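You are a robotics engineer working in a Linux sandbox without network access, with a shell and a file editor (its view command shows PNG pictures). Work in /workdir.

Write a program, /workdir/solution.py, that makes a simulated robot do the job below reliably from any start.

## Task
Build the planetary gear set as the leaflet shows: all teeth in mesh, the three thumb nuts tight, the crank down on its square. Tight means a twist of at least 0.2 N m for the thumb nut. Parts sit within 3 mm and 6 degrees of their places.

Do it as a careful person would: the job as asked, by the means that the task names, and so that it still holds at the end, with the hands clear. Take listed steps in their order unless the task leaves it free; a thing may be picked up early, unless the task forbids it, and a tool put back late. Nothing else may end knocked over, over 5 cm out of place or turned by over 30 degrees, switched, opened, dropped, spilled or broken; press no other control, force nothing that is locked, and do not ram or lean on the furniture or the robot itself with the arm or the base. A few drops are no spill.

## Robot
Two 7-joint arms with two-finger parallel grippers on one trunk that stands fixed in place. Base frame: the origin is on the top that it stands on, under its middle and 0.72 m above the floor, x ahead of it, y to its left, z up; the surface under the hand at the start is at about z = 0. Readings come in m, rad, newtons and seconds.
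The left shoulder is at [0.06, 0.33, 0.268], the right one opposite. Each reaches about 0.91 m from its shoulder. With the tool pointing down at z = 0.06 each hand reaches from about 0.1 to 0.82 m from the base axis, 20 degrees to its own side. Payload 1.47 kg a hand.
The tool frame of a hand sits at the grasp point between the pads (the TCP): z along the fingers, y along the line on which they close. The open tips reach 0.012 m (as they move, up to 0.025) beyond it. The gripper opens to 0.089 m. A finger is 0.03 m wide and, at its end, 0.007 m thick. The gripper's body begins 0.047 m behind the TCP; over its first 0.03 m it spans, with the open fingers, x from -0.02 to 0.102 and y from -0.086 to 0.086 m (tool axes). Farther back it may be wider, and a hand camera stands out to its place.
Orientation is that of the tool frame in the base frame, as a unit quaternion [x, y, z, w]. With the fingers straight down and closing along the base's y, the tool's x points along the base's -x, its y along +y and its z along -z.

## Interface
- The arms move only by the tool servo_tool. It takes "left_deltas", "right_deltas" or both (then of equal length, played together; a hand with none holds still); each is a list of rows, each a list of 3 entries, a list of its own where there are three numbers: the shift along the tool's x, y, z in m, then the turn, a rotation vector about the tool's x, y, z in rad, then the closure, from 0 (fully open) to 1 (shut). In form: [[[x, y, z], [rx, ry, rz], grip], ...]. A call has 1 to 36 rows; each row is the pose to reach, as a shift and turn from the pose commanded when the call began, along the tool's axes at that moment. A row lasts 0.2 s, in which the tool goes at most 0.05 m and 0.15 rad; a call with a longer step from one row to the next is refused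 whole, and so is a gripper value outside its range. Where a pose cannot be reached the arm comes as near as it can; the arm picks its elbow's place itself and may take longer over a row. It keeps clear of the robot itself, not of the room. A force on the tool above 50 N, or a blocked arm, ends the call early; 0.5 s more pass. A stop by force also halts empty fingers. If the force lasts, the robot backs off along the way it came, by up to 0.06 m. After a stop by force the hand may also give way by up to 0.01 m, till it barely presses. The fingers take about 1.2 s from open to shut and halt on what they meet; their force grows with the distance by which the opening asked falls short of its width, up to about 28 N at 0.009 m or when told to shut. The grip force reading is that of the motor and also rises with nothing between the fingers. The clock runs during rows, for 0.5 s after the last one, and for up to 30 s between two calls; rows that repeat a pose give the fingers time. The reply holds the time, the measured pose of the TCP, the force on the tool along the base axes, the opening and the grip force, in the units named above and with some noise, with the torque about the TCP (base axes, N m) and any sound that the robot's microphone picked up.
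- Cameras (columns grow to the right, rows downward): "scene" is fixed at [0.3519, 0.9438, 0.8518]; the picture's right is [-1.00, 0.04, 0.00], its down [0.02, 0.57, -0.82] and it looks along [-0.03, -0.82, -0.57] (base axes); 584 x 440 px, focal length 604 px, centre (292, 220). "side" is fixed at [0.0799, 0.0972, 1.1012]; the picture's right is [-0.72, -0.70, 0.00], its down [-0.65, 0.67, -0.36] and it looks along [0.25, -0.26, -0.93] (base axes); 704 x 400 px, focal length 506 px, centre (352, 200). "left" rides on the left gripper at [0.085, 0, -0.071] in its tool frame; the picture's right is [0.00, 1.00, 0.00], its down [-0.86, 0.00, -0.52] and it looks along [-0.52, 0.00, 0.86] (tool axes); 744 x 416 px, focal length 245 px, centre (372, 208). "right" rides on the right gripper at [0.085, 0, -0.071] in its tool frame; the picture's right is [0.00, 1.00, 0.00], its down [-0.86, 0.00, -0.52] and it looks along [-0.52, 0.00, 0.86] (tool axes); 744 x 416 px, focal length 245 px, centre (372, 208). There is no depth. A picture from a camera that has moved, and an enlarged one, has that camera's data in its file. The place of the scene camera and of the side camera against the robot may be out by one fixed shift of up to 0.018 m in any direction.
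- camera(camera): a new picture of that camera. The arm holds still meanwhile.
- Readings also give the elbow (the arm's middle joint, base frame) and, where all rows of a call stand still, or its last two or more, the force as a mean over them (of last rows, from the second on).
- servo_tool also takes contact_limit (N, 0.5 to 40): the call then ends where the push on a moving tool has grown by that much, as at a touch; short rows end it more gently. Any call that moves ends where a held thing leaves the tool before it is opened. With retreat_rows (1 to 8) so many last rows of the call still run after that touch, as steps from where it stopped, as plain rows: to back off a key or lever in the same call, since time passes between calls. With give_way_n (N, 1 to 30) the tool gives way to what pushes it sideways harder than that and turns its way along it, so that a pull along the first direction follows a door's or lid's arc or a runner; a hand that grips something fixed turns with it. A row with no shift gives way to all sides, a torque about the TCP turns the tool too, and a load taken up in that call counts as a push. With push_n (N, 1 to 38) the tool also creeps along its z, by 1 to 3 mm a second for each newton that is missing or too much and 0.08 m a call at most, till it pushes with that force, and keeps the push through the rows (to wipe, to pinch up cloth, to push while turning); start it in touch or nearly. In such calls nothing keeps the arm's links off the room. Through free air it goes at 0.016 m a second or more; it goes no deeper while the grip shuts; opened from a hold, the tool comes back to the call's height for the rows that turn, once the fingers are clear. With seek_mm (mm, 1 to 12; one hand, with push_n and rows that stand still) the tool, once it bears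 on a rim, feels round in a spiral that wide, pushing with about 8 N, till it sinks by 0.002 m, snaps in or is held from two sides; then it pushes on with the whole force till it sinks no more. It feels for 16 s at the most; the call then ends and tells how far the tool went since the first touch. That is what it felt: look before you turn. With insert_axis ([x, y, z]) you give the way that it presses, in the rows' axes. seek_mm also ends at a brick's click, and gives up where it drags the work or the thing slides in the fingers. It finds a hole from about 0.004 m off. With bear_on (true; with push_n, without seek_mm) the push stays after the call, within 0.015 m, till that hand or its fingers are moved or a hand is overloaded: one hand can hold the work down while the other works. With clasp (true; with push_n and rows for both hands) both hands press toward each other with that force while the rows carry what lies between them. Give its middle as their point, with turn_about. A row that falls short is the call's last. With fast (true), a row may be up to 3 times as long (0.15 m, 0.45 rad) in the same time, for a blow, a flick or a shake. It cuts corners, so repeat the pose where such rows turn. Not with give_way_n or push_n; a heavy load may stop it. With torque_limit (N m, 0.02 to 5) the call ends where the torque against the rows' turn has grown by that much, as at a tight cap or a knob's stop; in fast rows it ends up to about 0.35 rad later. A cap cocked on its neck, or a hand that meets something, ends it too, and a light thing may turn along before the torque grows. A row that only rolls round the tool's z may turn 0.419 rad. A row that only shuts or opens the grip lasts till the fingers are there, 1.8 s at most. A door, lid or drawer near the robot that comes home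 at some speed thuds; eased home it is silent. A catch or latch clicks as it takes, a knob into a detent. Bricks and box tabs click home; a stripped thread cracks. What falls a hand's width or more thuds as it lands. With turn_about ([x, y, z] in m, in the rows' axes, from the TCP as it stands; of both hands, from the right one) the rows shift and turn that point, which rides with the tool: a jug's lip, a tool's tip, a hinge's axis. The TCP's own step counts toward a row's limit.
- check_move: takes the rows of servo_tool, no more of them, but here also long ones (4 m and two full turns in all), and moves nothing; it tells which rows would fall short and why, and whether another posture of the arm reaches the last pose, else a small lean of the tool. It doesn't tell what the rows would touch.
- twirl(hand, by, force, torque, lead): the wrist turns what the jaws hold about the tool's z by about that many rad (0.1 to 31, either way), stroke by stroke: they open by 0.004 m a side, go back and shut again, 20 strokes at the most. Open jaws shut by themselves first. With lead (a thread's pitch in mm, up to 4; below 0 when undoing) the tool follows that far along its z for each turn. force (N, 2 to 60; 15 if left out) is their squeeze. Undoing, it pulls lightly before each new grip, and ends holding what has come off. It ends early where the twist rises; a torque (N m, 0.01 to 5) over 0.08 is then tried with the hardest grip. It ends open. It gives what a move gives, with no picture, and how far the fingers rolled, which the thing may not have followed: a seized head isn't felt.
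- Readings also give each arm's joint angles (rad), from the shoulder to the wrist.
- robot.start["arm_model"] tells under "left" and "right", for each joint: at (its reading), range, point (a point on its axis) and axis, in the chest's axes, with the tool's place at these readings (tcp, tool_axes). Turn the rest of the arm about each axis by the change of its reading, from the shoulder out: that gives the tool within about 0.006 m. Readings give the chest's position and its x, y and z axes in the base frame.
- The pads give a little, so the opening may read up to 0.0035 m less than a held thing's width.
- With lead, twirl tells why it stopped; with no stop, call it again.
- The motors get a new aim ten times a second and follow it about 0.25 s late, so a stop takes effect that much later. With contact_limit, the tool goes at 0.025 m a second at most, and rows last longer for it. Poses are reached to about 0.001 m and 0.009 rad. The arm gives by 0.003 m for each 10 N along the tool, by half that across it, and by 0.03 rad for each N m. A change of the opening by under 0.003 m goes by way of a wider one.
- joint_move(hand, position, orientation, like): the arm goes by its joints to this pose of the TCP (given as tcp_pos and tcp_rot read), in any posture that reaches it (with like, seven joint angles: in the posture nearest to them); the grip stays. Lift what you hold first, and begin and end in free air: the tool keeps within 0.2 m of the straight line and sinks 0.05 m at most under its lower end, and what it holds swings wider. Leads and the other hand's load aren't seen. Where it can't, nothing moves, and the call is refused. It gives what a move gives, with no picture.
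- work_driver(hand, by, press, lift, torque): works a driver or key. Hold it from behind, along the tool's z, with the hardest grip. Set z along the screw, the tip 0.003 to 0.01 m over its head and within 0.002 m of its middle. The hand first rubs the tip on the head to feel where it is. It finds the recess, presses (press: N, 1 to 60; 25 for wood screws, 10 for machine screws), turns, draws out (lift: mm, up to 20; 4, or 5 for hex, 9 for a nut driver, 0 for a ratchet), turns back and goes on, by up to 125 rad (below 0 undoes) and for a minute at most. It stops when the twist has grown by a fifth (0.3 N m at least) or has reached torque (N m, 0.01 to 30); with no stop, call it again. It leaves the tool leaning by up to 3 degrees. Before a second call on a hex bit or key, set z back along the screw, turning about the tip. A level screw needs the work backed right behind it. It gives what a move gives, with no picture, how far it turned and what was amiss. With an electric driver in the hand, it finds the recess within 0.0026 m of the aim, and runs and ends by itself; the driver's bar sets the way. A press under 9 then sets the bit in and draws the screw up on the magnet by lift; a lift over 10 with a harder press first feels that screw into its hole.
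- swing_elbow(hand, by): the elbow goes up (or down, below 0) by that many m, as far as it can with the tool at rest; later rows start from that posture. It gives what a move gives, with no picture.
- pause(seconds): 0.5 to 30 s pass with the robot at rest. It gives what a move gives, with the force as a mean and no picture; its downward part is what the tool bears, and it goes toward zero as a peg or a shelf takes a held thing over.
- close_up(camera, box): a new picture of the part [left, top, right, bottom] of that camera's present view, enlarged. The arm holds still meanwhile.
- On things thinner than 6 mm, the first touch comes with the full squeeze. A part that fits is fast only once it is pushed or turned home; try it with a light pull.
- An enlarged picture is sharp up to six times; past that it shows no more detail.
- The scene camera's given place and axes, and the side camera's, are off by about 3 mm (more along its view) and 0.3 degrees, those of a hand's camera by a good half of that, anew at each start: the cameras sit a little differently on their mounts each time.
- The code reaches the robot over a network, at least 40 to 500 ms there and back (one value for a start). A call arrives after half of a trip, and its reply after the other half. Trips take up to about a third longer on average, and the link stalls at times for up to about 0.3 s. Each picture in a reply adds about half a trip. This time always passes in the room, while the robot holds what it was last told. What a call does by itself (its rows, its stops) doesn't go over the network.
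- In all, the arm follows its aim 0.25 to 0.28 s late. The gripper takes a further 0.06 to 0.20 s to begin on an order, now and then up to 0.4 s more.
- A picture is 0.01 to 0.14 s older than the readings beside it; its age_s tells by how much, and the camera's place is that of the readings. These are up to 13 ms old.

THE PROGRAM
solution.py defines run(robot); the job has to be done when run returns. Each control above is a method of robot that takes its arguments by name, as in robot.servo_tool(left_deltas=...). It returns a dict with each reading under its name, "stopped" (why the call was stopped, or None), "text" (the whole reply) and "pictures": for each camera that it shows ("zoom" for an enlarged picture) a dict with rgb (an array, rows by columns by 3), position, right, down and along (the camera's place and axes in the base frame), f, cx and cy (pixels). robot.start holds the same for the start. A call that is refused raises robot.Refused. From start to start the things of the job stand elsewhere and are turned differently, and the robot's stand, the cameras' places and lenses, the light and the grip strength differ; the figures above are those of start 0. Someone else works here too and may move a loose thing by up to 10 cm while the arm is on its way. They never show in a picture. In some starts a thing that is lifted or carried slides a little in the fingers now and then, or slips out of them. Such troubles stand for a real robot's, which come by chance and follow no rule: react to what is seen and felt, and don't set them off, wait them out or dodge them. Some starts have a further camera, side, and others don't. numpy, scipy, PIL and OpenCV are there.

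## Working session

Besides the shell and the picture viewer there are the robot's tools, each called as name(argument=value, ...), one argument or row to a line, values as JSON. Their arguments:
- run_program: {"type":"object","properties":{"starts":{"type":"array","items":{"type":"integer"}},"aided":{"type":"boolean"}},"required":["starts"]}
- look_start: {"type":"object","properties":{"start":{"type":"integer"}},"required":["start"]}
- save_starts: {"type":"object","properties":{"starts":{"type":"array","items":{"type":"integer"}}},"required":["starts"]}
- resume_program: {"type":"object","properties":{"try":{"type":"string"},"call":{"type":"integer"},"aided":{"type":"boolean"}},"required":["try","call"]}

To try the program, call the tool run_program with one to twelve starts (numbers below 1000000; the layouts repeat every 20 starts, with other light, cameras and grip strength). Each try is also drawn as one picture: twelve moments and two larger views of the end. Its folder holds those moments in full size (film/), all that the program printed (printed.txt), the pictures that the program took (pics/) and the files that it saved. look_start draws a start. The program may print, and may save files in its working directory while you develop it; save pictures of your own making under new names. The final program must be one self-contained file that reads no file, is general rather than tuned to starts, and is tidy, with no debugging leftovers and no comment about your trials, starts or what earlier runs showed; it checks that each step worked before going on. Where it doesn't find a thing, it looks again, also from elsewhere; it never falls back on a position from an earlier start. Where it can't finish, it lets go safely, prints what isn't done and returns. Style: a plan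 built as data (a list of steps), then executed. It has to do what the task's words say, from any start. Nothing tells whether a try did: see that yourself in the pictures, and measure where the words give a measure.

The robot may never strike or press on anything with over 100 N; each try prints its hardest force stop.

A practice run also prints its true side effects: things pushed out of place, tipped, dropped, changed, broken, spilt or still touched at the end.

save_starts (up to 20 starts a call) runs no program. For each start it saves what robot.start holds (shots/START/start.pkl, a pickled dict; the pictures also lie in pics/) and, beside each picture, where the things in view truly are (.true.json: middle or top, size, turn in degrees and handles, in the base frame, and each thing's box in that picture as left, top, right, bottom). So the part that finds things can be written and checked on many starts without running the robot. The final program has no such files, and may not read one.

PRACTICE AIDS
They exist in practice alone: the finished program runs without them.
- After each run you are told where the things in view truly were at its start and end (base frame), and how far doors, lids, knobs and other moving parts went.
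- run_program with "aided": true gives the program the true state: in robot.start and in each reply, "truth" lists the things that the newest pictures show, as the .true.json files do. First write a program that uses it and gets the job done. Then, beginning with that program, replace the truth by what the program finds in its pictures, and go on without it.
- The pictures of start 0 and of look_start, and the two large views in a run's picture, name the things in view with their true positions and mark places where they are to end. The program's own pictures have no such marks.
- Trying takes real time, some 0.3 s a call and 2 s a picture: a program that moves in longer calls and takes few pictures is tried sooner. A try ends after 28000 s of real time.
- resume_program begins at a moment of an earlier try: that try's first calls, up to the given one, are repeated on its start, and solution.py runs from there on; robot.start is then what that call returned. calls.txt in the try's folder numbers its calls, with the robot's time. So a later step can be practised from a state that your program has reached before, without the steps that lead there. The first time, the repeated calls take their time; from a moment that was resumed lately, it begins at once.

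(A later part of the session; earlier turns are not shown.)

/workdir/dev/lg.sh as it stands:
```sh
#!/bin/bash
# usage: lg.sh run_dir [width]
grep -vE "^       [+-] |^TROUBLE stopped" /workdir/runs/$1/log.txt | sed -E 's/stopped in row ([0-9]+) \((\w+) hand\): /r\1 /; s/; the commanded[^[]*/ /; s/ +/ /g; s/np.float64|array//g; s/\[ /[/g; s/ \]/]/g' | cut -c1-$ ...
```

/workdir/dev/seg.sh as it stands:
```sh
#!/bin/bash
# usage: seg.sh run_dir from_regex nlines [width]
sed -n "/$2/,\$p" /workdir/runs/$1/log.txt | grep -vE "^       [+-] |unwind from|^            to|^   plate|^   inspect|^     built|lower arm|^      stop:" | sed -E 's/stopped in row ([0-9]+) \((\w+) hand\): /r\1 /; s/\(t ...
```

run_program(
  starts=[203,207,209,212,213,214,215,216,217,218,219,200],
)

```text
start 203: the program ran to its end; ended at 1143 s after 467 calls; force stops 0; side effects: none; picture: runs/018_start203/film.png
truly, at the start (base frame, m): flanged bush middle [0.34, 0.303, 0.018], turned -116.0 degrees; flanged bush middle [0.535, 0.017, 0.018], turned -74.0 degrees; flanged bush middle [0.282, 0.066, 0.018], turned -99.0 degrees; flanged bush middle [0.299, 0.125, 0.018], turned 92.0 degrees; sun gear middle [0.311, -0.242, 0.033], turned -105.0 degrees; planet gear middle [0.368, -0.446, 0.016], turned 109.0 degrees; planet gear middle [0.192, 0.127, 0.016], turned -82.0 degrees; planet gear middle [0.652, -0.32, 0.016], turned -101.0 degrees; ring gear middle [0.446, 0.173, 0.012], turned -82.0 degrees; gear bridge middle [0.44, -0.259, 0.008], turned -44.0 degrees; crank middle [0.132, -0.228, 0.025], turned 172.0 degrees; thumb nut middle [0.181, 0.051, 0.011], turned 78.0 degrees; thumb nut middle [0.269, -0.037, 0.011], turned 144.0 degrees; thumb nut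 middle [0.178, -0.111, 0.011], turned 109.0 degrees; gear set leaflet middle [0.668, -0.042, 0.133], turned -90.0 degrees; scrap tray middle [0.391, 0.435, 0.018], turned -90.0 degrees
truly, at the end (base frame, m): flanged bush middle [0.382, -0.081, 0.028], turned 158.0 degrees; flanged bush middle [0.454, -0.04, 0.028], turned -7.0 degrees; flanged bush middle [0.382, 0.001, 0.028], turned -98.0 degrees; sun gear middle [0.406, -0.04, 0.046], turned -90.0 degrees; planet gear middle [0.382, -0.081, 0.029], turned -165.0 degrees; planet gear middle [0.453, -0.04, 0.029], turned -135.0 degrees; planet gear middle [0.382, 0.002, 0.029], turned 73.0 degrees; ring gear middle [0.407, -0.04, 0.022], turned -90.0 degrees; gear bridge middle [0.401, -0.03, 0.054], turned 30.0 degrees; crank middle [0.406, -0.045, 0.088], turned -90.0 degrees; thumb nut middle [0.382, 0.002, 0.063], turned 86.0 degrees; thumb nut middle [0.454, -0.04, 0.063], turned 108.0 degrees; thumb nut middle [0.382, -0.081, 0.063], turned 72.0 degrees; lower arm middle [0.311, -0.709, 0.067], turned -90.0 degrees; arm turret middle [0.186, -0.701, 0.028], turned -90.0 degrees; scrap tray middle [0.391, 0.435, 0.018], turned -90.0 degrees
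The gear set is built.

start 207: the program ran to its end; ended at 652 s after 356 calls; force stops 0; side effects: none; picture: runs/018_start207/film.png
truly, at the start (base frame, m): flanged bush middle [0.241, -0.054, 0.018], turned 159.0 degrees; flanged bush middle [0.236, 0.238, 0.018], turned 124.0 degrees; flanged bush middle [0.28, -0.171, 0.018], turned 149.0 degrees; flanged bush middle [0.158, -0.085, 0.018], turned 151.0 degrees; sun gear middle [0.371, -0.281, 0.033], turned 146.0 degrees; planet gear middle [0.229, -0.273, 0.016], turned 81.0 degrees; planet gear middle [0.134, -0.217, 0.016], turned 125.0 degrees; planet gear middle [0.411, -0.522, 0.016], turned -176.0 degrees; ring gear middle [0.421, 0.101, 0.012], turned 9.0 degrees; gear bridge middle [0.511, -0.319, 0.008], turned -60.0 degrees; crank middle [0.69, -0.442, 0.025], turned -140.0 degrees; thumb nut middle [0.265, 0.027, 0.011], turned -71.0 degrees; thumb nut middle [0.299, -0.313, 0.011], turned -147.0 degrees; thumb nut middle [0.384, -0.4, 0.011], turned -40.0 degrees; gear set leaflet middle [0.67, -0.16, 0.133], turned -90.0 degrees; lower arm middle [0.311, -0.809, 0.067], turned -90.0 degrees
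truly, at the end (base frame, m): flanged bush middle [0.406, -0.14, 0.028], turned 159.0 degrees; flanged bush middle [0.236, 0.238, 0.018], turned 124.0 degrees; flanged bush middle [0.454, -0.14, 0.028], turned 172.0 degrees; flanged bush middle [0.229, -0.098, 0.009], turned -38.0 degrees; sun gear middle [0.371, -0.281, 0.033], turned 146.0 degrees; planet gear middle [0.229, -0.273, 0.016], turned 81.0 degrees; planet gear middle [0.134, -0.217, 0.016], turned 125.0 degrees; planet gear middle [0.411, -0.522, 0.016], turned -176.0 degrees; ring gear middle [0.421, 0.101, 0.012], turned 9.0 degrees; gear bridge middle [0.511, -0.319, 0.008], turned -60.0 degrees; crank middle [0.69, -0.442, 0.025], turned -140.0 degrees; thumb nut middle [0.265, 0.027, 0.011], turned -71.0 degrees; thumb nut middle [0.299, -0.313, 0.011], turned -147.0 degrees; thumb nut middle [0.384, -0.4, 0.011], turned -40.0 degrees; lower arm middle [0.311, -0.809, 0.067], turned -90.0 degrees; arm turret middle [0.186, -0.801, 0.028], turned -90.0 degrees
bush on stud 2: stopped in row 8 (left hand): the held thing left the tool; the commanded pose is now the measured one
bush on stud 2: the bush is no longer there
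bush on stud 2: the arm fell short
bush on stud 2: stopped in row 4 (left hand): the arm was blocked (forearm on something outside); the commanded pose is now the measured one
bush on stud 2: stopped in row 4 (left hand): the arm was blocked (forearm on something outside); the commanded pose is now the measured one
bush on stud 2: stopped in row 4 (left hand): the arm was blocked (forearm on something outside); the commanded pose is now the measured one
bush on stud 2: stopped in row 4 (left hand): the arm was blocked (forearm on something outside); the commanded pose is now the measured one
Stopped: 7 tries have failed. Not done: bush on stud 2, bush on stud 3, sun gear on the middle bush, planet gear 1 in mesh, planet gear 2 in mesh, planet gear 3 in mesh, ring gear in mesh, bridge on the studs, thumb nut on stud 1, thumb nut 1 tight, thumb nut on stud 2, thumb nut 2 tight, thumb nut on stud 3, thumb nut 3 tight, crank down on the square.

start 209: the program ran to its end; ended at 1265 s after 460 calls; force stops 0; side effects: none; picture: runs/018_start209/film.png
truly, at the start (base frame, m): flanged bush middle [0.281, 0.293, 0.018], turned -62.0 degrees; flanged bush middle [0.265, 0.017, 0.018], turned -93.0 degrees; flanged bush middle [0.169, 0.351, 0.018], turned 64.0 degrees; flanged bush middle [0.202, 0.205, 0.018], turned -3.0 degrees; sun gear middle [0.324, -0.114, 0.033], turned -26.0 degrees; planet gear middle [0.259, -0.261, 0.016], turned -90.0 degrees; planet gear middle [0.655, -0.244, 0.016], turned 39.0 degrees; planet gear middle [0.175, -0.036, 0.016], turned -57.0 degrees; ring gear middle [0.407, 0.27, 0.012], turned -88.0 degrees; gear bridge middle [0.481, -0.119, 0.008], turned -64.0 degrees; crank middle [0.389, -0.293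, 0.025], turned -114.0 degrees; thumb nut middle [0.399, 0.401, 0.011], turned 161.0 degrees; thumb nut middle [0.534, 0.088, 0.011], turned 117.0 degrees; thumb nut middle [0.207, -0.119, 0.011], turned 141.0 degrees; gear set leaflet middle [0.67, 0.05, 0.133], turned -91.0 degrees; scrap tray middle [0.391, 0.535, 0.018], turned -90.0 degrees
truly, at the end (base frame, m): flanged bush middle [0.454, 0.06, 0.028], turned -78.0 degrees; flanged bush middle [0.406, 0.06, 0.028], turned -49.0 degrees; flanged bush middle [0.382, 0.019, 0.028], turned 110.0 degrees; flanged bush middle [0.382, 0.102, 0.028], turned 13.0 degrees; sun gear middle [0.407, 0.061, 0.046], turned -14.0 degrees; planet gear middle [0.382, 0.019, 0.029], turned -121.0 degrees; planet gear middle [0.454, 0.06, 0.029], turned 87.0 degrees; planet gear middle [0.382, 0.102, 0.029], turned 2.0 degrees; ring gear middle [0.405, 0.058, 0.022], turned -135.0 degrees; gear bridge middle [0.418, 0.06, 0.054], turned -90.0 degrees; crank middle [0.405, 0.057, 0.088], turned -104.0 degrees; thumb nut middle [0.382, 0.019, 0.063], turned 18.0 degrees; thumb nut middle [0.454, 0.06, 0.063], turned 167.0 degrees; thumb nut middle [0.382, 0.102, 0.063], turned 148.0 degrees; new module middle [0.266, 0.565, 0.016], turned -90.0 degrees; gear set leaflet middle [0.67, 0.05, 0.133], turned -91.0 degrees
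The gear set is built.

start 212: the program ran to its end; ended at 1250 s after 540 calls; force stops 0; side effects: none; picture: runs/018_start212/film.png
truly, at the start (base frame, m): flanged bush middle [0.239, -0.069, 0.018], turned 60.0 degrees; flanged bush middle [0.115, 0.062, 0.018], turned -54.0 degrees; flanged bush middle [0.136, -0.122, 0.018], turned 67.0 degrees; flanged bush middle [0.278, -0.173, 0.018], turned 156.0 degrees; sun gear middle [0.347, -0.352, 0.033], turned -82.0 degrees; planet gear middle [0.235, -0.323, 0.016], turned -38.0 degrees; planet gear middle [0.247, -0.422, 0.016], turned -127.0 degrees; planet gear middle [0.207, -0.179, 0.016], turned 85.0 degrees; ring gear middle [0.431, 0.075, 0.012], turned -102.0 degrees; gear bridge middle [0.468, -0.346, 0.008], turned -38.0 degrees; crank middle [0.453, -0.476, 0.025], turned -160.0 degrees; thumb nut middle [0.16, 0.151, 0.011], turned -169.0 degrees; thumb nut middle [0.19, -0.005, 0.011], turned -138.0 degrees; thumb nut middle [0.369, -0.543, 0.011], turned -58.0 degrees; gear set leaflet middle [0.665, -0.14, 0.133], turned -90.0 degrees; lower arm middle [0.311, -0.809, 0.067], turned -90.0 degrees
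truly, at the end (base frame, m): flanged bush middle [0.382, -0.098, 0.028], turned 72.0 degrees; flanged bush middle [0.382, -0.182, 0.028], turned -29.0 degrees; flanged bush middle [0.454, -0.14, 0.028], turned 128.0 degrees; flanged bush middle [0.406, -0.14, 0.028], turned 157.0 degrees; sun gear middle [0.406, -0.14, 0.046], turned -46.0 degrees; planet gear middle [0.382, -0.098, 0.029], turned -28.0 degrees; planet gear middle [0.382, -0.182, 0.029], turned -58.0 degrees; planet gear middle [0.455, -0.14, 0.029], turned 151.0 degrees; ring gear middle [0.407, -0.141, 0.022], turned -115.0 degrees; gear bridge middle [0.399, -0.129, 0.054], turned 30.0 degrees; crank middle [0.403, -0.144, 0.088], turned -137.0 degrees; thumb nut middle [0.382, -0.181, 0.063], turned 136.0 degrees; thumb nut middle [0.454, -0.14, 0.063], turned 139.0 degrees; thumb nut middle [0.382, -0.098, 0.063], turned 69.0 degrees; gear set leaflet middle [0.665, -0.14, 0.133], turned -90.0 degrees
planet gear 2 in mesh: stopped in row 9 (left hand): the held thing left the tool; the commanded pose is now the measured one
The gear set is built.

start 213: the program ran to its end; ended at 1219 s after 477 calls; force stops 0; side effects: none; picture: runs/018_start213/film.png
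truly, at the start (base frame, m): flanged bush middle [0.261, 0.074, 0.018], turned -177.0 degrees; flanged bush middle [0.273, -0.04, 0.018], turned -24.0 degrees; flanged bush middle [0.303, 0.302, 0.018], turned 126.0 degrees; flanged bush middle [0.524, -0.043, 0.018], turned 110.0 degrees; sun gear middle [0.165, -0.034, 0.033], turned -40.0 degrees; planet gear middle [0.344, -0.45, 0.016], turned -156.0 degrees; planet gear middle [0.264, -0.36, 0.016], turned -178.0 degrees; planet gear middle [0.416, -0.23, 0.016], turned 143.0 degrees; ring gear middle [0.426, 0.179, 0.012], turned -88.0 degrees; gear bridge middle [0.189, -0.171, 0.008], turned 49.0 degrees; crank middle [0.559, -0.377, 0.025], turned 43.0 degrees; thumb nut middle [0.119, 0.23, 0.011], turned 152.0 degrees; thumb nut middle [0.057, 0.069, 0.011], turned -59.0 degrees; thumb nut middle [0.249, 0.123, 0.011], turned -83.0 degrees; gear set leaflet middle [0.663, -0.106, 0.133], turned -92.0 degrees
truly, at the end (base frame, m): flanged bush middle [0.382, 0.002, 0.028], turned -171.0 degrees; flanged bush middle [0.406, -0.04, 0.028], turned -75.0 degrees; flanged bush middle [0.383, -0.082, 0.028], turned 35.0 degrees; flanged bush middle [0.454, -0.04, 0.028], turned 127.0 degrees; sun gear middle [0.406, -0.04, 0.046], turned -15.0 degrees; planet gear middle [0.382, 0.003, 0.029], turned 179.0 degrees; planet gear middle [0.382, -0.081, 0.029], turned -122.0 degrees; planet gear middle [0.454, -0.039, 0.029], turned 121.0 degrees; ring gear middle [0.406, -0.038, 0.022], turned -55.0 degrees; gear bridge middle [0.4, -0.03, 0.054], turned 30.0 degrees; crank middle [0.403, -0.038, 0.088], turned 165.0 degrees; thumb nut middle [0.382, -0.082, 0.063], turned 113.0 degrees; thumb nut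 middle [0.382, 0.002, 0.063], turned -49.0 degrees; thumb nut middle [0.454, -0.04, 0.063], turned -70.0 degrees; gear set leaflet middle [0.663, -0.106, 0.133], turned -92.0 degrees
The gear set is built.

start 214: the program ran to its end; ended at 1222 s after 475 calls; force stops 0; side effects: none; picture: runs/018_start214/film.png
truly, at the start (base frame, m): flanged bush middle [0.212, 0.206, 0.018], turned 161.0 degrees; flanged bush middle [0.476, 0.14, 0.018], turned -94.0 degrees; flanged bush middle [0.222, 0.085, 0.018], turned -169.0 degrees; flanged bush middle [0.118, 0.194, 0.018], turned 5.0 degrees; sun gear middle [0.336, -0.165, 0.033], turned -176.0 degrees; planet gear middle [0.25, -0.141, 0.016], turned 127.0 degrees; planet gear middle [0.08, -0.179, 0.016], turned -105.0 degrees; planet gear middle [0.253, -0.251, 0.016], turned -38.0 degrees; ring gear middle [0.404, 0.27, 0.012], turned 97.0 degrees; gear bridge middle [0.461, -0.169, 0.008], turned -60.0 degrees; crank middle [0.545, -0.286, 0.025], turned -16.0 degrees; thumb nut middle [0.187, 0.314, 0.011], turned -110.0 degrees; thumb nut middle [0.121, 0.106, 0.011], turned 1.0 degrees; thumb nut middle [0.179, -0.097, 0.011], turned -18.0 degrees; gear set leaflet middle [0.615, 0.01, 0.133], turned -90.0 degrees
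truly, at the end (base frame, m): flanged bush middle [0.332, 0.052, 0.028], turned 176.0 degrees; flanged bush middle [0.404, 0.01, 0.028], turned -39.0 degrees; flanged bush middle [0.356, 0.011, 0.028], turned 144.0 degrees; flanged bush middle [0.332, -0.031, 0.028], turned -41.0 degrees; sun gear middle [0.356, 0.01, 0.046], turned -166.0 degrees; planet gear middle [0.404, 0.011, 0.029], turned 60.0 degrees; planet gear middle [0.332, -0.031, 0.029], turned -29.0 degrees; planet gear middle [0.332, 0.052, 0.029], turned -29.0 degrees; ring gear middle [0.357, 0.01, 0.022], turned 65.0 degrees; gear bridge middle [0.369, 0.01, 0.054], turned -90.0 degrees; crank middle [0.355, 0.015, 0.088], turned 104.0 degrees; thumb nut middle [0.332, -0.032, 0.063], turned -55.0 degrees; thumb nut middle [0.332, 0.052, 0.063], turned 10.0 degrees; thumb nut middle [0.404, 0.01, 0.063], turned 25.0 degrees; gear set leaflet middle [0.615, 0.01, 0.133], turned -90.0 degrees
The gear set is built.

start 215: the program ran to its end; ended at 1699 s after 687 calls; force stops 0; side effects: none; picture: runs/018_start215/film.png
truly, at the start (base frame, m): flanged bush middle [0.162, 0.248, 0.018], turned -69.0 degrees; flanged bush middle [0.179, -0.056, 0.018], turned 110.0 degrees; flanged bush middle [0.485, 0.079, 0.018], turned -20.0 degrees; flanged bush middle [0.332, 0.373, 0.018], turned 94.0 degrees; sun gear middle [0.253, -0.373, 0.033], turned 158.0 degrees; planet gear middle [0.255, -0.161, 0.016], turned 176.0 degrees; planet gear middle [0.194, -0.251, 0.016], turned 74.0 degrees; planet gear middle [0.373, -0.314, 0.016], turned 78.0 degrees; ring gear middle [0.336, 0.241, 0.012], turned -93.0 degrees; gear bridge middle [0.461, -0.169, 0.008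], turned -60.0 degrees; crank middle [0.524, -0.319, 0.025], turned 63.0 degrees; thumb nut middle [0.11, -0.056, 0.011], turned -105.0 degrees; thumb nut middle [0.351, -0.163, 0.011], turned 146.0 degrees; thumb nut middle [0.197, 0.044, 0.011], turned -157.0 degrees; gear set leaflet middle [0.615, 0.01, 0.133], turned -90.0 degrees
truly, at the end (base frame, m): flanged bush middle [0.332, -0.032, 0.028], turned 73.0 degrees; flanged bush middle [0.404, 0.01, 0.028], turned 156.0 degrees; flanged bush middle [0.332, 0.052, 0.028], turned 56.0 degrees; flanged bush middle [0.356, 0.01, 0.028], turned -32.0 degrees; sun gear middle [0.357, 0.01, 0.046], turned -133.0 degrees; planet gear middle [0.332, 0.052, 0.029], turned 91.0 degrees; planet gear middle [0.332, -0.032, 0.029], turned 118.0 degrees; planet gear middle [0.404, 0.01, 0.029], turned 57.0 degrees; ring gear middle [0.355, 0.009, 0.022], turned -126.0 degrees; gear bridge middle [0.369, 0.01, 0.054], turned -90.0 degrees; crank middle [0.354, 0.013, 0.088], turned 137.0 degrees; thumb nut middle [0.332, -0.031, 0.063], turned -168.0 degrees; thumb nut middle [0.404, 0.01, 0.063], turned 173.0 degrees; thumb nut middle [0.332, 0.052, 0.063], turned -165.0 degrees; gear set leaflet middle [0.615, 0.01, 0.133], turned -90.0 degrees
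bush on stud 3: the bush can't be set upright
The gear set is built.

start 216: the program ran to its end; ended at 1112 s after 438 calls; force stops 0; side effects: none; picture: runs/018_start216/film.png
truly, at the start (base frame, m): flanged bush middle [0.271, 0.272, 0.018], turned -13.0 degrees; flanged bush middle [0.25, 0.189, 0.018], turned -21.0 degrees; flanged bush middle [0.262, 0.081, 0.018], turned 91.0 degrees; flanged bush middle [0.265, 0.133, 0.018], turned -132.0 degrees; sun gear middle [0.226, -0.243, 0.033], turned -131.0 degrees; planet gear middle [0.252, -0.405, 0.016], turned 21.0 degrees; planet gear middle [0.15, -0.106, 0.016], turned -133.0 degrees; planet gear middle [0.515, -0.389, 0.016], turned -6.0 degrees; ring gear middle [0.449, 0.187, 0.012], turned -89.0 degrees; gear bridge middle [0.439, -0.245, 0.008], turned 70.0 degrees; crank middle [0.357, -0.416, 0.025], turned 73.0 degrees; thumb nut middle [0.229, -0.065, 0.011], turned 24.0 degrees; thumb nut middle [0.174, -0.027, 0.011], turned -47.0 degrees; thumb nut middle [0.523, 0.03, 0.011], turned 90.0 degrees; gear set leaflet middle [0.661, -0.019, 0.133], turned -91.0 degrees; scrap tray middle [0.391, 0.435, 0.018], turned -90.0 degrees
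truly, at the end (base frame, m): flanged bush middle [0.382, -0.082, 0.028], turned -42.0 degrees; flanged bush middle [0.382, 0.002, 0.028], turned -6.0 degrees; flanged bush middle [0.406, -0.04, 0.028], turned 122.0 degrees; flanged bush middle [0.454, -0.04, 0.028], turned -97.0 degrees; sun gear middle [0.406, -0.04, 0.046], turned -106.0 degrees; planet gear middle [0.382, -0.082, 0.029], turned 92.0 degrees; planet gear middle [0.455, -0.04, 0.029], turned -60.0 degrees; planet gear middle [0.382, 0.002, 0.029], turned 120.0 degrees; ring gear middle [0.407, -0.04, 0.022], turned -94.0 degrees; gear bridge middle [0.401, -0.051, 0.054], turned 150.0 degrees; crank middle [0.403, -0.039, 0.088], turned 163.0 degrees; thumb nut middle [0.382, -0.081, 0.063], turned -13.0 degrees; thumb nut middle [0.382, 0.002, 0.063], turned -37.0 degrees; thumb nut middle [0.454, -0.04, 0.063], turned 39.0 degrees; gear set leaflet middle [0.661, -0.019, 0.133], turned -91.0 degrees
The gear set is built.

start 217: the program ran to its end; ended at 1329 s after 527 calls; force stops 0; side effects: none; picture: runs/018_start217/film.png
truly, at the start (base frame, m): flanged bush middle [0.107, -0.076, 0.018], turned 14.0 degrees; flanged bush middle [0.12, 0.024, 0.018], turned -7.0 degrees; flanged bush middle [0.197, -0.11, 0.018], turned 80.0 degrees; flanged bush middle [0.121, 0.227, 0.018], turned -49.0 degrees; sun gear middle [0.195, -0.263, 0.033], turned -155.0 degrees; planet gear middle [0.239, -0.464, 0.016], turned 134.0 degrees; planet gear middle [0.257, -0.355, 0.016], turned -7.0 degrees; planet gear middle [0.333, -0.486, 0.016], turned -169.0 degrees; ring gear middle [0.446, 0.11, 0.012], turned -105.0 degrees; gear bridge middle [0.5, -0.33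, 0.008], turned -65.0 degrees; crank middle [0.479, -0.463, 0.025], turned 150.0 degrees; thumb nut middle [0.511, -0.033, 0.011], turned -60.0 degrees; thumb nut middle [0.281, 0.0, 0.011], turned -174.0 degrees; thumb nut middle [0.18, 0.026, 0.011], turned -33.0 degrees; gear set leaflet middle [0.665, -0.14, 0.133], turned -90.0 degrees
truly, at the end (base frame, m): flanged bush middle [0.455, -0.14, 0.028], turned 78.0 degrees; flanged bush middle [0.382, -0.098, 0.028], turned -7.0 degrees; flanged bush middle [0.382, -0.181, 0.028], turned -93.0 degrees; sun gear middle [0.407, -0.14, 0.046], turned -151.0 degrees; planet gear middle [0.382, -0.181, 0.029], turned -135.0 degrees; planet gear middle [0.455, -0.14, 0.029], turned 46.0 degrees; planet gear middle [0.382, -0.098, 0.029], turned -15.0 degrees; ring gear middle [0.406, -0.14, 0.022], turned -120.0 degrees; gear bridge middle [0.419, -0.139, 0.054], turned -90.0 degrees; crank middle [0.403, -0.141, 0.088], turned -151.0 degrees; thumb nut middle [0.382, -0.181, 0.063], turned -82.0 degrees; thumb nut middle [0.382, -0.098, 0.063], turned -170.0 degrees; thumb nut middle [0.454, -0.14, 0.063], turned -114.0 degrees; gear set leaflet middle [0.665, -0.14, 0.133], turned -90.0 degrees
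planet gear 1 in mesh: the arm fell short
The gear set is built.

start 218: the program ran to its end; ended at 1070 s after 459 calls; force stops 0; side effects: none; picture: runs/018_start218/film.png
truly, at the start (base frame, m): flanged bush middle [0.166, -0.027, 0.018], turned -179.0 degrees; flanged bush middle [0.198, 0.056, 0.018], turned -168.0 degrees; flanged bush middle [0.257, 0.022, 0.018], turned 155.0 degrees; flanged bush middle [0.233, 0.102, 0.018], turned 8.0 degrees; sun gear middle [0.137, -0.142, 0.033], turned -44.0 degrees; planet gear middle [0.454, -0.566, 0.016], turned 174.0 degrees; planet gear middle [0.232, -0.386, 0.016], turned 59.0 degrees; planet gear middle [0.344, -0.349, 0.016], turned 172.0 degrees; ring gear middle [0.386, 0.08, 0.012], turned -90.0 degrees; gear bridge middle [0.498, -0.33, 0.008], turned -55.0 degrees; crank middle [0.34, -0.479, 0.025], turned 71.0 degrees; thumb nut middle [0.083, -0.249, 0.011], turned 171.0 degrees; thumb nut middle [0.334, -0.286, 0.011], turned 172.0 degrees; thumb nut middle [0.223, -0.132, 0.011], turned 70.0 degrees; gear set leaflet middle [0.594, -0.015, 0.133], turned -88.0 degrees
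truly, at the end (base frame, m): flanged bush middle [0.332, -0.182, 0.028], turned 162.0 degrees; flanged bush middle [0.332, -0.099, 0.028], turned -173.0 degrees; flanged bush middle [0.356, -0.14, 0.028], turned 154.0 degrees; flanged bush middle [0.404, -0.14, 0.028], turned 98.0 degrees; sun gear middle [0.357, -0.139, 0.046], turned -14.0 degrees; planet gear middle [0.405, -0.139, 0.029], turned -149.0 degrees; planet gear middle [0.333, -0.181, 0.029], turned -32.0 degrees; planet gear middle [0.332, -0.099, 0.029], turned -30.0 degrees; ring gear middle [0.356, -0.139, 0.022], turned -55.0 degrees; gear bridge middle [0.35, -0.13, 0.054], turned 30.0 degrees; crank middle [0.355, -0.143, 0.088], turned -104.0 degrees; thumb nut middle [0.332, -0.181, 0.063], turned -169.0 degrees; thumb nut middle [0.404, -0.14, 0.063], turned 104.0 degrees; thumb nut middle [0.332, -0.098, 0.063], turned 3.0 degrees; gear set leaflet middle [0.594, -0.015, 0.133], turned -88.0 degrees
The gear set is built.

start 219: the program ran to its end; ended at 1055 s after 453 calls; force stops 0; side effects: none; picture: runs/018_start219/film.png
truly, at the start (base frame, m): flanged bush middle [0.288, 0.028, 0.018], turned -85.0 degrees; flanged bush middle [0.456, 0.024, 0.018], turned 175.0 degrees; flanged bush middle [0.273, 0.086, 0.018], turned -35.0 degrees; flanged bush middle [0.244, 0.166, 0.018], turned 179.0 degrees; sun gear middle [0.419, -0.283, 0.033], turned -23.0 degrees; planet gear middle [0.253, -0.125, 0.016], turned 171.0 degrees; planet gear middle [0.315, -0.252, 0.016], turned -96.0 degrees; planet gear middle [0.5, -0.234, 0.016], turned -6.0 degrees; ring gear middle [0.417, 0.171, 0.012], turned -21.0 degrees; gear bridge middle [0.332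, -0.499, 0.008], turned -152.0 degrees; crank middle [0.504, -0.415, 0.025], turned -116.0 degrees; thumb nut middle [0.206, 0.019, 0.011], turned 91.0 degrees; thumb nut middle [0.156, -0.096, 0.011], turned -165.0 degrees; thumb nut middle [0.155, 0.044, 0.011], turned 83.0 degrees; gear set leaflet middle [0.655, -0.097, 0.133], turned -90.0 degrees
truly, at the end (base frame, m): flanged bush middle [0.406, -0.09, 0.028], turned -84.0 degrees; flanged bush middle [0.382, -0.048, 0.028], turned 174.0 degrees; flanged bush middle [0.454, -0.09, 0.028], turned -25.0 degrees; flanged bush middle [0.383, -0.131, 0.028], turned 158.0 degrees; sun gear middle [0.406, -0.09, 0.046], turned -1.0 degrees; planet gear middle [0.383, -0.131, 0.029], turned 165.0 degrees; planet gear middle [0.383, -0.048, 0.029], turned -14.0 degrees; planet gear middle [0.455, -0.09, 0.029], turned -75.0 degrees; ring gear middle [0.406, -0.09, 0.022], turned 0.0 degrees; gear bridge middle [0.418, -0.091, 0.054], turned -90.0 degrees; crank middle [0.406, -0.094, 0.088], turned -91.0 degrees; thumb nut middle [0.454, -0.09, 0.063], turned 6.0 degrees; thumb nut middle [0.382, -0.131, 0.063], turned 142.0 degrees; thumb nut middle [0.382, -0.048, 0.063], turned 88.0 degrees; gear set leaflet middle [0.655, -0.097, 0.133], turned -90.0 degrees
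The gear set is built.

start 200: the program ran to its end; ended at 1190 s after 457 calls; force stops 0; side effects: none; picture: runs/018_start200/film.png
truly, at the start (base frame, m): flanged bush middle [0.315, 0.0, 0.018], turned -146.0 degrees; flanged bush middle [0.267, 0.155, 0.018], turned 23.0 degrees; flanged bush middle [0.284, 0.046, 0.018], turned 19.0 degrees; flanged bush middle [0.13, -0.012, 0.018], turned 174.0 degrees; sun gear middle [0.581, -0.516, 0.033], turned -31.0 degrees; planet gear middle [0.135, -0.089, 0.016], turned 38.0 degrees; planet gear middle [0.414, -0.49, 0.016], turned 174.0 degrees; planet gear middle [0.34, -0.41, 0.016], turned -79.0 degrees; ring gear middle [0.445, 0.065, 0.012], turned -87.0 degrees; gear bridge middle [0.455, -0.35, 0.008], turned -65.0 degrees; crank middle [0.264, -0.507, 0.025], turned -95.0 degrees; thumb nut middle [0.212, -0.063, 0.011], turned -12.0 degrees; thumb nut middle [0.533, -0.109, 0.011], turned -12.0 degrees; thumb nut middle [0.345, -0.305, 0.011], turned 81.0 degrees; gear set leaflet middle [0.665, -0.14, 0.133], turned -90.0 degrees
truly, at the end (base frame, m): flanged bush middle [0.406, -0.14, 0.028], turned -162.0 degrees; flanged bush middle [0.454, -0.14, 0.028], turned 37.0 degrees; flanged bush middle [0.382, -0.098, 0.028], turned 24.0 degrees; flanged bush middle [0.382, -0.182, 0.028], turned 130.0 degrees; sun gear middle [0.406, -0.14, 0.046], turned 15.0 degrees; planet gear middle [0.382, -0.182, 0.029], turned 31.0 degrees; planet gear middle [0.382, -0.098, 0.029], turned 151.0 degrees; planet gear middle [0.454, -0.14, 0.029], turned -59.0 degrees; ring gear middle [0.406, -0.14, 0.022], turned -95.0 degrees; gear bridge middle [0.419, -0.14, 0.054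], turned -90.0 degrees; crank middle [0.411, -0.139, 0.088], turned 15.0 degrees; thumb nut middle [0.382, -0.182, 0.063], turned -51.0 degrees; thumb nut middle [0.454, -0.14, 0.063], turned 160.0 degrees; thumb nut middle [0.382, -0.098, 0.063], turned 164.0 degrees; gear set leaflet middle [0.665, -0.14, 0.133], turned -90.0 degrees
The gear set is built.
```

```bash
cd /workdir; dev/lg.sh 018_start207 220 | sed -n '/STEP bush on stud 2/,$p' | head -70; tail -45 runs/018_start207/calls.txt | cut -c1-170
```

```text
STEP bush on stud 2 119.0
 approach left [160.27 -85.34 35.36 0. 0. 105.] 0.167 13.9 18 [0]
 seen [158.84 -85.19 0. 0. 0. 0.] 0.793 [(([159., -85., 0., 0.]), (0.45))]
 close [159.39 -85.8 0. 0. 0. -0.] [0.55 -0.61 -0.12] 0.956 270
 gripped [-0.34 -0.13 -0.06 -0.41 -0.03 -0.2] 14.2 [0.8, -0.1, -0.3] 27.6
 stop: r8 the held thing left the tool [327.2 -104.6 125.3 0.31 -0.15 127.9] [2.3, 1.0, 0.5] 0.0
 unwind from [0.791, -0.365, -0.391, 2.026, -0.141, 1.454, 0.14]
 to [0.307, -0.33, -0.003, 2.026, -0.005, 1.445, 0.003] [423. 217.6 349.3 0.23 -0.03 162.75]
 plate [-0.63 -0.13 -0.2 -0.34] 0.874 488 [406.26 -140.7 0.16 0. 0. 0.15]
 inspect bush [0.04 -0.04 -0.07 -0.] 0.025 240
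 plate [0.71 0.22 0.04 -0.19] 0.862 482 [406.97 -140.48 0.2 0. 0. 0.14]
 inspect bush [0.02 0.03 -0.01 0.] 0.015 207
 plate [-0.32 -0.39 0.07 -0.56] 0.678 495 [406.65 -140.87 0.27 0. 0. 0.1]
 inspect bush [-0.04 0. -0.11 0.] 0.009 206
 unwind from [-0.456, -0.422, 0.593, 2.019, 0.237, 1.48, -0.22]
 to [0.302, -0.332, -0.005, 2.028, 0.002, 1.443, -0.005] [423.4 218.3 350.1 -0.24 -0.08 162.75]
 stock [406.35 -140.6 0. 0. 0. 0.15] [574.86 -158.85 0. 0. 0. -0.33] [526.62 482.19 0. 0. 0. 0.23] []
 approach left [271.36 -61.14 35.36 0. 0. 165.] 0.182 13.9 18 [0]
 seen [269.19 -60.46 -0. 0. 0. -0.] 0.227 [(([222., 270., 91., 35.]), (0.25))]
TROUBLE the bush is no longer there 210.2 [275.1 -61.3 103.4 -0.14 -0.21 164.94] 88.2
 unwind from [0.604, -0.349, -0.248, 2.026, -0.082, 1.452, 0.077]
 to [0.302, -0.328, -0.002, 2.023, -0.002, 1.449, 0.0] [423.3 217.5 350.1 0.11 -0.02 162.75]
 stock [406.35 -140.6 0. 0. 0. 0.15] [574.86 -158.85 0. 0. 0. -0.33] [526.62 482.19 0. 0. 0. 0.23] ['bush']
 located bush [270.72 -65.77 36.05 -135.89 -117.03 -12.96] 179.337 0.785 460 2.214
 stock [406.35 -140.6 0. 0. 0. 0.15] [574.86 -158.85 0. 0. 0. -0.33] [526.62 482.19 0. 0. 0. 0.23] []
 check: 15 left hand would fall short: row 7, 8, 9, 10, 11, 12, 13, 14, ... (row 7: the arm would meet the other arm; short by 0.018 m and 0.105 rad; another posture of the arm reaches the last pose)
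 approach left [255.15 -69.14 44.14 12.78 -58.79 -168.4] 9.418 22 18 [2]
 seen [269.48 -65.53 36.05 -137.32 -115.35 -13.67] 0.799 [(([275., -64., 0., 0.]), (0.06))]
 close [269.68 -65.69 36.05 -136.88 -115.87 -13.45] [0.2 -0.15 3.77] 0.858 171
 gripped [-0.26 0.43 -0.13 0.2 0.34 0.03] 22.5 [-0.1, -0.3, -0.5] 28.1
 in hand [-2.09 0.7 2.13] [-0.05 1.08 -0.15] 0.904 108
 set down [218.14 -115.09 13.24 -88.91 51.89 -22.85] [217.7 -117.3 28.9 15.05 -8.58 59.98] -1.116 21.9
 fell short [1.09 -0.29 12.22 0.01 -0.01 0.06] [1.091, 0.449, 0.26, 1.967, -0.379, 1.0, -0.508] clock: 324.1
left_tcp_pos: [0.2126, -0.1243, 0.055]
left_tcp_rot: [-0.494, 0.857, 0.075, 0.13]
left_force: [0.1, 0.4, -0.2]
left_wrist_torque: [0.01, 0.01, 0.0]
left_opening: 0.0351
left_grip_force: 0.0
left_joint angles: [1.091, 0.449, 0.26, 1.967, -0.379, 1.0, -0.508]
left_elbow: [0.1273, 0.1699, 
TROUBLE the arm fell short 324.1 [212.6 -124.3 55. 14.93 -8.64 59.92] 35.1
 fell short [0. 0. 99.77 0. 0. 0.] [1.091, 0.456, 0.26, 1.957, -0.377, 1.012, -0.511] clock: 326.0
left_tcp_pos: [0.2126, -0.1244, 0.0549]
left_tcp_rot: [-0.493, 0.856, 0.079, 0.131]
left_force: [-0.9, -0.4, 0.5]
left_wrist_torque: [-0.04, -0.02, 0.06]
left_opening: 0.0414
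left_grip_force: 0.0
left_joint angles: [1.091, 0.456, 0.26, 1.957, -0.377, 1.012, -0.511]
left_elbow: [0.1283, 
 check: 16 left hand would fall short: row 1, 2 (row 1: the arm would m ... (row 1: the arm would meet the other arm; short by 0.029 m and 0.0 rad; another posture of the arm reaches the last pose)
 check: 20 left hand would fall short: row 1, 2 (row 1: the arm would m ... (row 1: the arm would meet the other arm; short by 0.029 m and 0.0 rad; another posture of the arm reaches the last pose)
 check: 21 left hand would fall short: row 1, 2 (row 1: the arm would m ... (row 1: the arm would meet the other arm; short by 0.029 m and 0.0 rad; another posture of the arm reaches the last pose)
 unwind from [0.468, -0.347, -0.143, 2.033, -0.042, 1.45, 0.04]
 to [0.305, -0.33, -0.005, 2.025, -0.003, 1.45, 0.002] [422.9 218.1 350.2 0.13 0.1 162.86]
 stock [406.35 -140.6 0. 0. 0. 0.15] [574.86 -158.85 0. 0. 0. -0.33] [526.62 482.19 0. 0. 0. 0.23] ['bush']
 located bush [220.88 -114.06 11.84 -85.12 48.86 -3.42] 98.143 0.784 327 1.314
 stock [406.35 -140.6 0. 0. 0. 0.15] [574.86 -158.85 0. 0. 0. -0.33] [526.62 482.19 0. 0. 0. 0.23] []
 stop: r4 the arm was blocked (forearm on something outside) [297.1 -21. 109.9 -52.69 25.08 64.07] [0.3, 1.1, 0.0] 0.032
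 unwind from [-1.904, 0.473, 2.417, 2.014, -0.309, 1.499, 0.297]
 to [0.297, -0.332, 0.005, 2.028, 0.0, 1.445, 0.002] [422.7 217.4 349.7 0.11 -0.02 162.86]
 stock [406.35 -140.6 0. 0. 0. 0.15] [574.86 -158.85 0. 0. 0. -0.33] [526.62 482.19 0. 0. 0. 0.23] ['bush']
 located bush [220.53 -113.78 12.06 -85.81 49.18 -4.23] 98.906 0.741 327 1.304
 stock [406.35 -140.6 0. 0. 0. 0.15] [574.86 -158.85 0. 0. 0. -0.33] [526.62 482.19 0. 0. 0. 0.23] []
 stop: r4 the arm was blocked (forearm on something outside) [296.8 -19.1 111.4 -52.8 25.65 63.84] [0.0, 0.6, -0.6] 0.031
 unwind from [-1.934, 0.457, 2.436, 2.009, -0.291, 1.501, 0.283]
 to [0.307, -0.335, -0.009, 2.028, -0.002, 1.443, 0.0] [423.1 218.9 350.1 -0.15 -0.21 162.86]
 stock [406.35 -140.6 0. 0. 0. 0.15] [574.86 -158.85 0. 0. 0. -0.33] [526.62 482.19 0. 0. 0. 0.23] ['bush']
 located bush [220.64 -114.19 11.78 -85.79 47.82 123.32] 98.213 0.798 328 1.224
312 562.2 s servo_tool
313 565.0 s servo_tool
314 565.1 s check_move
315 568.7 s servo_tool
316 572.3 s joint_move
317 572.3 s check_move
318 576.3 s servo_tool
319 576.4 s check_move
320 580.9 s servo_tool
321 581.0 s check_move
322 583.8 s servo_tool
323 583.9 s camera
324 584.0 s check_move
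325 586.0 s servo_tool
326 586.0 s camera
327 586.1 s check_move
328 588.3 s servo_tool
329 588.3 s camera
330 588.5 s check_move
331 594.2 s servo_tool
332 594.3 s check_move
333 598.1 s servo_tool
334 598.1 s check_move
335 600.9 s servo_tool
336 601.0 s camera
337 601.0 s check_move
338 603.6 s servo_tool
339 603.7 s camera
340 617.3 s check_move
341 619.9 s servo_tool
342 619.9 s close_up
343 620.0 s check_move
344 623.6 s servo_tool
345 623.7 s close_up
346 623.8 s check_move
347 627.4 s servo_tool
348 627.4 s close_up
349 633.3 s check_move
350 638.4 s servo_tool
351 640.5 s servo_tool
352 641.5 s servo_tool
353 644.3 s servo_tool
354 644.4 s check_move
355 648.1 s servo_tool
356 651.8 s joint_move
```

View /workdir/runs/018_start207/film.png

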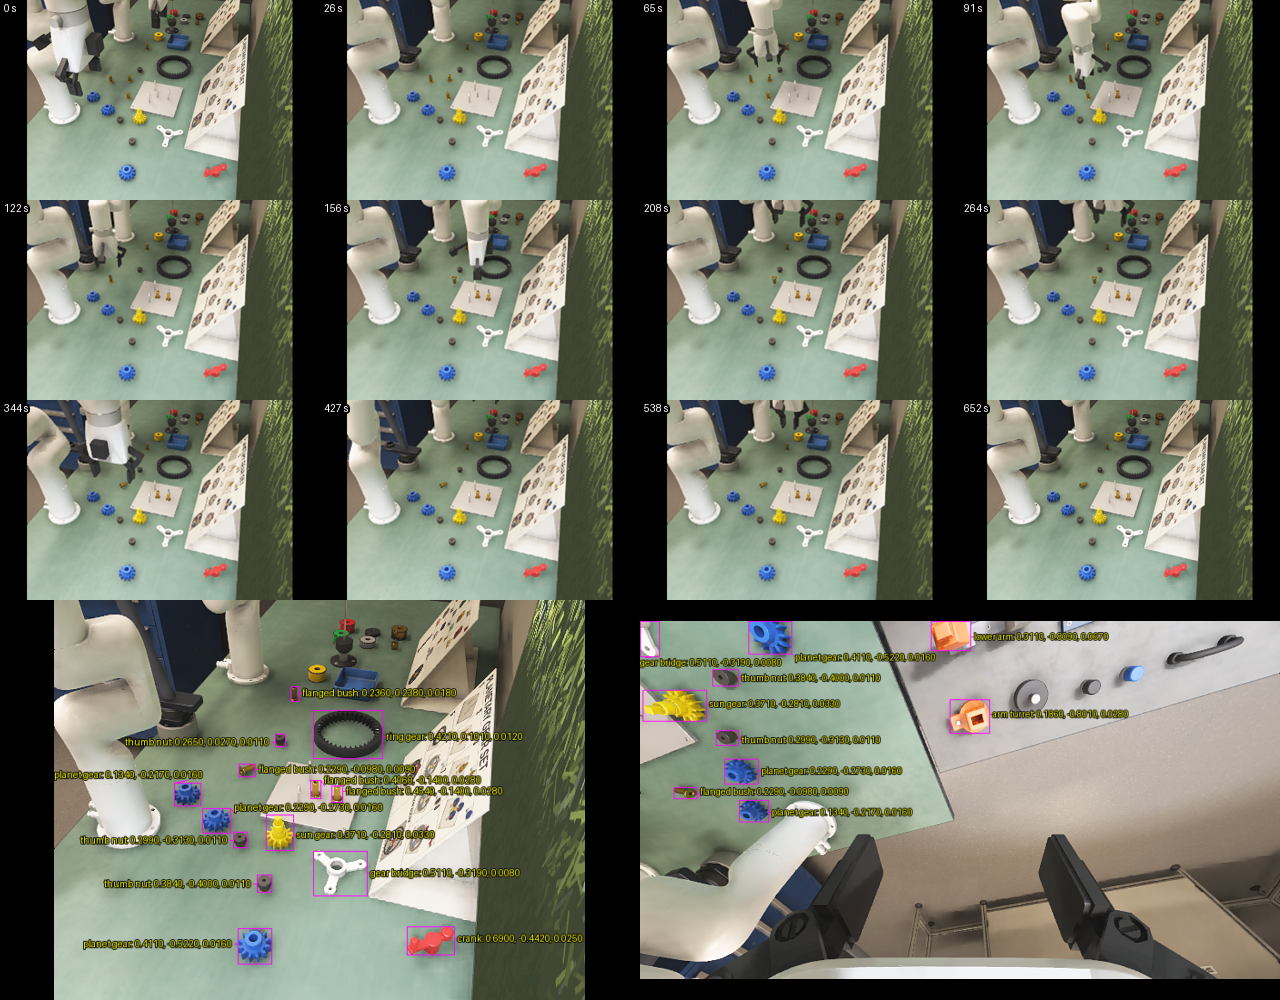

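```bash
cd /workdir && grep -n "TROUBLE" runs/018_start207/log.txt | cut -c1-60,150-260; awk '$2>395 && $2<440' runs/018_start207/calls.txt | tr '\n' ';'
cat > solution.py <<'E'
from PIL import Image
def run(robot):
    print(robot.start["text"][:900])
    for c in ("scene","side"):
        try:
            Image.fromarray(robot.camera(camera=c)["pictures"][c]["rgb"]).save(f"my_{c}.png")
        except Exception as e: print(e)
E
```

```text
44:TROUBLE stopped in row 8 (left hand): the held thing left.31   -0.15  127.9 ] 0.3
71:TROUBLE the bush is no longer there 210.2 [275.1  -61.3  
118:TROUBLE the arm fell short 324.1 [ 212.6  -124.3    55. 
161:TROUBLE stopped in row 4 (left hand): the arm was blocke  -21.   109.9  -52.69  25.08  64.07] 31.5
193:TROUBLE stopped in row 4 (left hand): the arm was blocke  -19.1  111.4  -52.8   25.65  63.84] 31.2
223:TROUBLE stopped in row 4 (left hand): the arm was blocke  -19.4  110.9  -52.94  25.25  64.02] 31.5
253:TROUBLE stopped in row 4 (left hand): the arm was blocke  -26.1  110.8  -52.91  25.05  63.37] 31.5
230 399.2 s servo_tool;231 400.5 s servo_tool;232 401.4 s servo_tool;233 404.3 s servo_tool;234 404.4 s check_move;235 407.9 s servo_tool;236 411.4 s joint_move;237 411.5 s check_move;238 416.3 s servo_tool;239 416.3 s check_move;240 420.1 s servo_tool;241 420.1 s check_move;242 422.9 s servo_tool;243 423.0 s camera;244 423.1 s check_move;245 425.1 s servo_tool;246 425.1 s camera;247 425.2 s check_move;248 427.4 s servo_tool;249 427.4 s camera;250 427.5 s check_move;251 433.3 s servo_tool;252 433.4 s check_move;253 437.9 s servo_tool;254 438.0 s check_move;
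```

```bash
cd /workdir && dev/seg.sh 018_start215 "STEP bush on stud 3" 75 170 | grep -v "^ check" ; echo ------; dev/seg.sh 018_start217 "STEP planet gear 1" 22 200
```

```text
STEP bush on stud 3 183.1
 approach left [166.8 237.6 39.4 29.7 17.1 120.] 2.0 13.9 18 [0]
 seen [162.4 247.3 0. 0. 0. 0.0] 0.6 [(([162., 248., 0., 0.]), (0.4))]
 close [163.7 245.9 0. 0. 0. 0.0] [1.2 -1.4 0.0] 0.8 265
 gripped [0.3 -0.2 0.1 -0.0 -0.0 -0.0] 13.6 [-0.2, 0.0, 0.2] 21.5
 in hand [0.8 -0.5 -1.9] [-0.0 0.7 0.1] 0.8 194
 set down [163.8 245.1 -0.8 -0.7 -0.5 0.2] [169.1 234.9 40. 29.6 17.1 120.] -1.0 13.6
 approach left [166.3 235.3 39.4 33.2 8.9 105.] 2.0 13.9 18 [0]
 seen [162.9 245.6 -0. 0. 0. 0.0] 0.6 [(([163., 246., 0., 0.]), (0.38)), (([223., 514., 0., 0.]), (0.08))]
 close [163.8 242.7 -0. 0. 0. 0.0] [0.8 -2.8 -0.0] 0.8 266
 gripped [0.5 0.6 0.4 -0.1 -0.1 -0.1] 14.0 [0.2, 0.5, 0.1] 22.1
 in hand [1.6 -0.3 -1.1] [-0. 1.3 0.0] 0.9 193
 set down [165.3 242.9 0.0 -1.1 -0.7 15.2] [170.8 232.7 40.2 29.8 17.1 119.9] -0.2 14.0
 approach left [165.1 232.9 39.4 34.3 -0. 90.] 2.1 13.9 18 [0]
 seen [164.8 244.4 0. 0. 0. 0.0] 0.5 [(([165., 244., 0., 0.]), (0.3)), (([199., 518., 0., 0.]), (0.26))]
 close [164.4 242.4 0. 0. 0. 0.0] [-0.4 -1.9 0.2] 0.9 266
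 gripped [0.4 0.2 0.0 0.2 -0.0 0.1] 13.7 [0.0, 0.1, -0.3] 21.9
 in hand [0.9 -0.5 -1.4] [-0.0 0.6 0.2] 0.8 193
 set down [164.1 243.0 -0.6 -0.5 -0.6 29.9] [169.3 233. 39.7 29.6 17.1 119.9] -0.8 13.7
 approach left [161.3 233.2 39.4 33.2 -8.9 75.] 2.3 13.9 18 [0]
 seen [164.4 243.5 0. 0. 0. 0.] 0.5 [(([164., 244., 0., 0.]), (0.32))]
 close [163.4 241.3 0. 0. 0. 0.0] [-1.0 -2.2 0.1] 0.7 266
 gripped [-0.5 -0.4 -0.2 -0.2 0.1 0.1] 13.9 [1.1, -0.6, -0.4] 21.3
 in hand [1.1 -0.8 -1.0] [-0.1 0.7 0.3] 0.9 189
 set down [164. 240.3 -0.4 -0.7 -0.3 45.2] [169.2 229.6 38.7 29.5 17.1 120.] -0.5 13.9
 approach left [169.0 231.5 39.4 29.7 17.1 120.] 2.7 13.9 18 [0]
 seen [163.3 240.7 0. 0. 0. 0.0] 0.7 [(([163., 241., 0., 0.]), (0.41))]
 close [164.8 238.2 0. 0. 0. 0.0] [1.4 -2.5 0.0] 0.8 265
 gripped [0.6 -0.2 0.0 0.2 0.2 -0.3] 13.5 [0.5, 0.8, -0.1] 21.8
 in hand [1.6 -0.8 -1.9] [0.0 0.7 0.0] 0.8 192
 set down [164.8 237.6 -0.9 -0.4 -0.7 0.2] [170.2 226.8 39.5 29.6 17.1 120.] -1.0 13.5
 approach left [167.3 227.7 39.4 33.2 8.9 105.] 2.7 13.9 18 [0]
 seen [164.4 238.3 0. 0. 0. 0.0] 0.5 [(([164., 238., 0., 0.]), (0.3))]
 close [164.5 235.7 0. 0. 0. 0.0] [0.1 -2.6 0.0] 0.8 264
 gripped [-0.3 0.4 -0.0 -0.2 0.5 0.0] 13.7 [0.3, -0.2, 0.0] 22.0
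 in hand [0.7 -0.3 -1.0] [-0.1 1.5 0.3] 0.8 191
 set down [164.7 235.8 -0.4 -0.7 -0.7 15.2] [170. 225.6 39.2 29.8 17.0 119.9] -0.6 13.7
TROUBLE the bush can't be set upright 352.0 [181.3 205.5 71.5 29.8 16.9 119.9] 27.1
 stock []
 approach left [163.9 229.0 39.4 34.3 -0. 90.] 2.8 13.9 18 [0]
 seen [163.6 237.7 0. 0. 0. 0.0] 0.6 [(([164., 238., 0., 0.]), (0.35)), (([202., 520., 0., 0.]), (0.21))]
 close [163.6 235.7 0. 0. 0. 0.0] [0.0 -2.0 0.2] 0.9 266
 gripped [-0.5 -0.7 -0.1 0.1 -0.0 -0.1] 13.7 [-0.4, -0.4, -0.5] 21.8
 in hand [0.4 -0.2 -1.2] [-0.0 0.9 0.0] 0.9 193
 set down [163.9 234.6 -1. -0.7 -0.7 30.2] [169.4 224.7 38.8 29.6 17.2 120.1] -1.1 13.7
 approach left [168.9 225.8 39.4 29.7 17.1 120.] 2.7 13.9 18 [0]
 seen [163.6 235.0 0. 0. 0. 0.0] 0.6 [(([164., 235., 0., 0.]), (0.38))]
 close [165.3 232.4 0. 0. 0. 0.0] [1.7 -2.6 0.0] 0.8 265
 gripped [0.6 -0.1 0.3 0.0 -0.1 0.0] 13.4 [0.0, -0.2, -0.6] 22.5
 in hand [1.9 -0.3 -2.4] [0.0 0.5 -0.1] 0.8 192
 set down [164.5 231.7 -0.6 -0.6 -0.2 0.1] [170.7 220.7 40.4 29.6 17.3 120.2] -0.7 13.4
 approach left [161.7 221.9 39.4 33.2 -8.9 75.] 2.2 13.9 18 [0]
 seen [164.8 232.6 0. 0. 0. 0.0] 0.5 [(([165., 233., 0., 0.]), (0.31))]
 close [163.8 229.9 0. 0. 0. 0.0] [-1.0 -2.7 0.0] 0.8 266
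 gripped [-0.3 -0.4 -0.1 0.0 -0.1 -0.0] 12.6 [-0.4, -0.1, 1.0] 21.8
 in hand [1.9 -0.6 -2.2] [-0.1 0.7 0.4] 0.8 188
 set down [163.3 229.1 -0.5 -0.9 -0.5 15.2] [162.5 216.1 39.3 34.3 -0.1 89.9] -0.7 12.6
calibrate right [-0.4 2.6 2.7 2.0 -0.3 0.0 -0.2 0.1 0.7] 0.8 1278
 approach right [160.5 219.3 39.4 33.2 -8.9 -105.] 2.0 13.9 18 [0]
 seen [162.7 229.6 0. 0. 0. -0.] 0.7 [(([163., 230., 0., 0.]), (0.42))]
 close [162.7 229.6 0. 0. 0. -0.] [0. 0. 0.] 0.0 175
------
STEP planet gear 1 in mesh 304.0
calibrate right [-1.1 0.0 -0.4 1.2 -0.5 0.1 0.3 0.0 1.8] 0.8 1097
 approach right [259.1 -355.3 44.8 0. 0. 171.6] 2.0 27.6 18 [0]
 seen [256.7 -354.8 -0. 0. 0. 23.1] 0.8 [(([257., -355., 0., 0.]), (0.45))]
 close [256.5 -354.9 -0. 0. 0. 23.1] [-0.2 -0.0 0.9] 0.8 631
 fell short [-1.2 -0.2 -22.6 -0.0 0.1 0.4] [-0.382, -0.808, 0.421, 3.161, 0.429, 0.792, -0.2] clock: 346.3
left_tcp_pos: [0.1876, 0.7812, 0.3]
left_tcp_rot: [0.989, 0.15, 0.0, 0.0]
left_force: [0.1, 0.2, 0.7]
left_wrist_torque: [0.01, 0.02, 0.0]
left_opening: 0.0889
left_grip_force: 0.0
left_joint angles: [-0.382, -0.024, -0.899, 1.618, -0.017, 1.539, -0.9]
left_elbow: [0.0668, 0.3767, 
TROUBLE the arm fell short 346.3 [255.3 -355.1 67.5 0.0 0.1 172.7] 45.4
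 stock ['planet gear']
 guess planet gear [257.7 -353.5 0.3 6.5 2.2 81.3] 2.516
 located planet gear [256.5 -355.1 -0.9 -0.5 0.3 143.0] 0.5 0.6 1933 2.977
 stock []
 approach right [256.8 -354.8 44. -0.3 0.4 128.0] 2.1 27.6 18 [0]
 seen [256.8 -354.6 0. 0. 0. 23.3] 0.8 [(([257., -355., 0., 0.]), (0.27))]
 close [256.8 -354.7 0. 0. 0. 23.2] [0.0 -0.1 -2.8] 0.8 612
```

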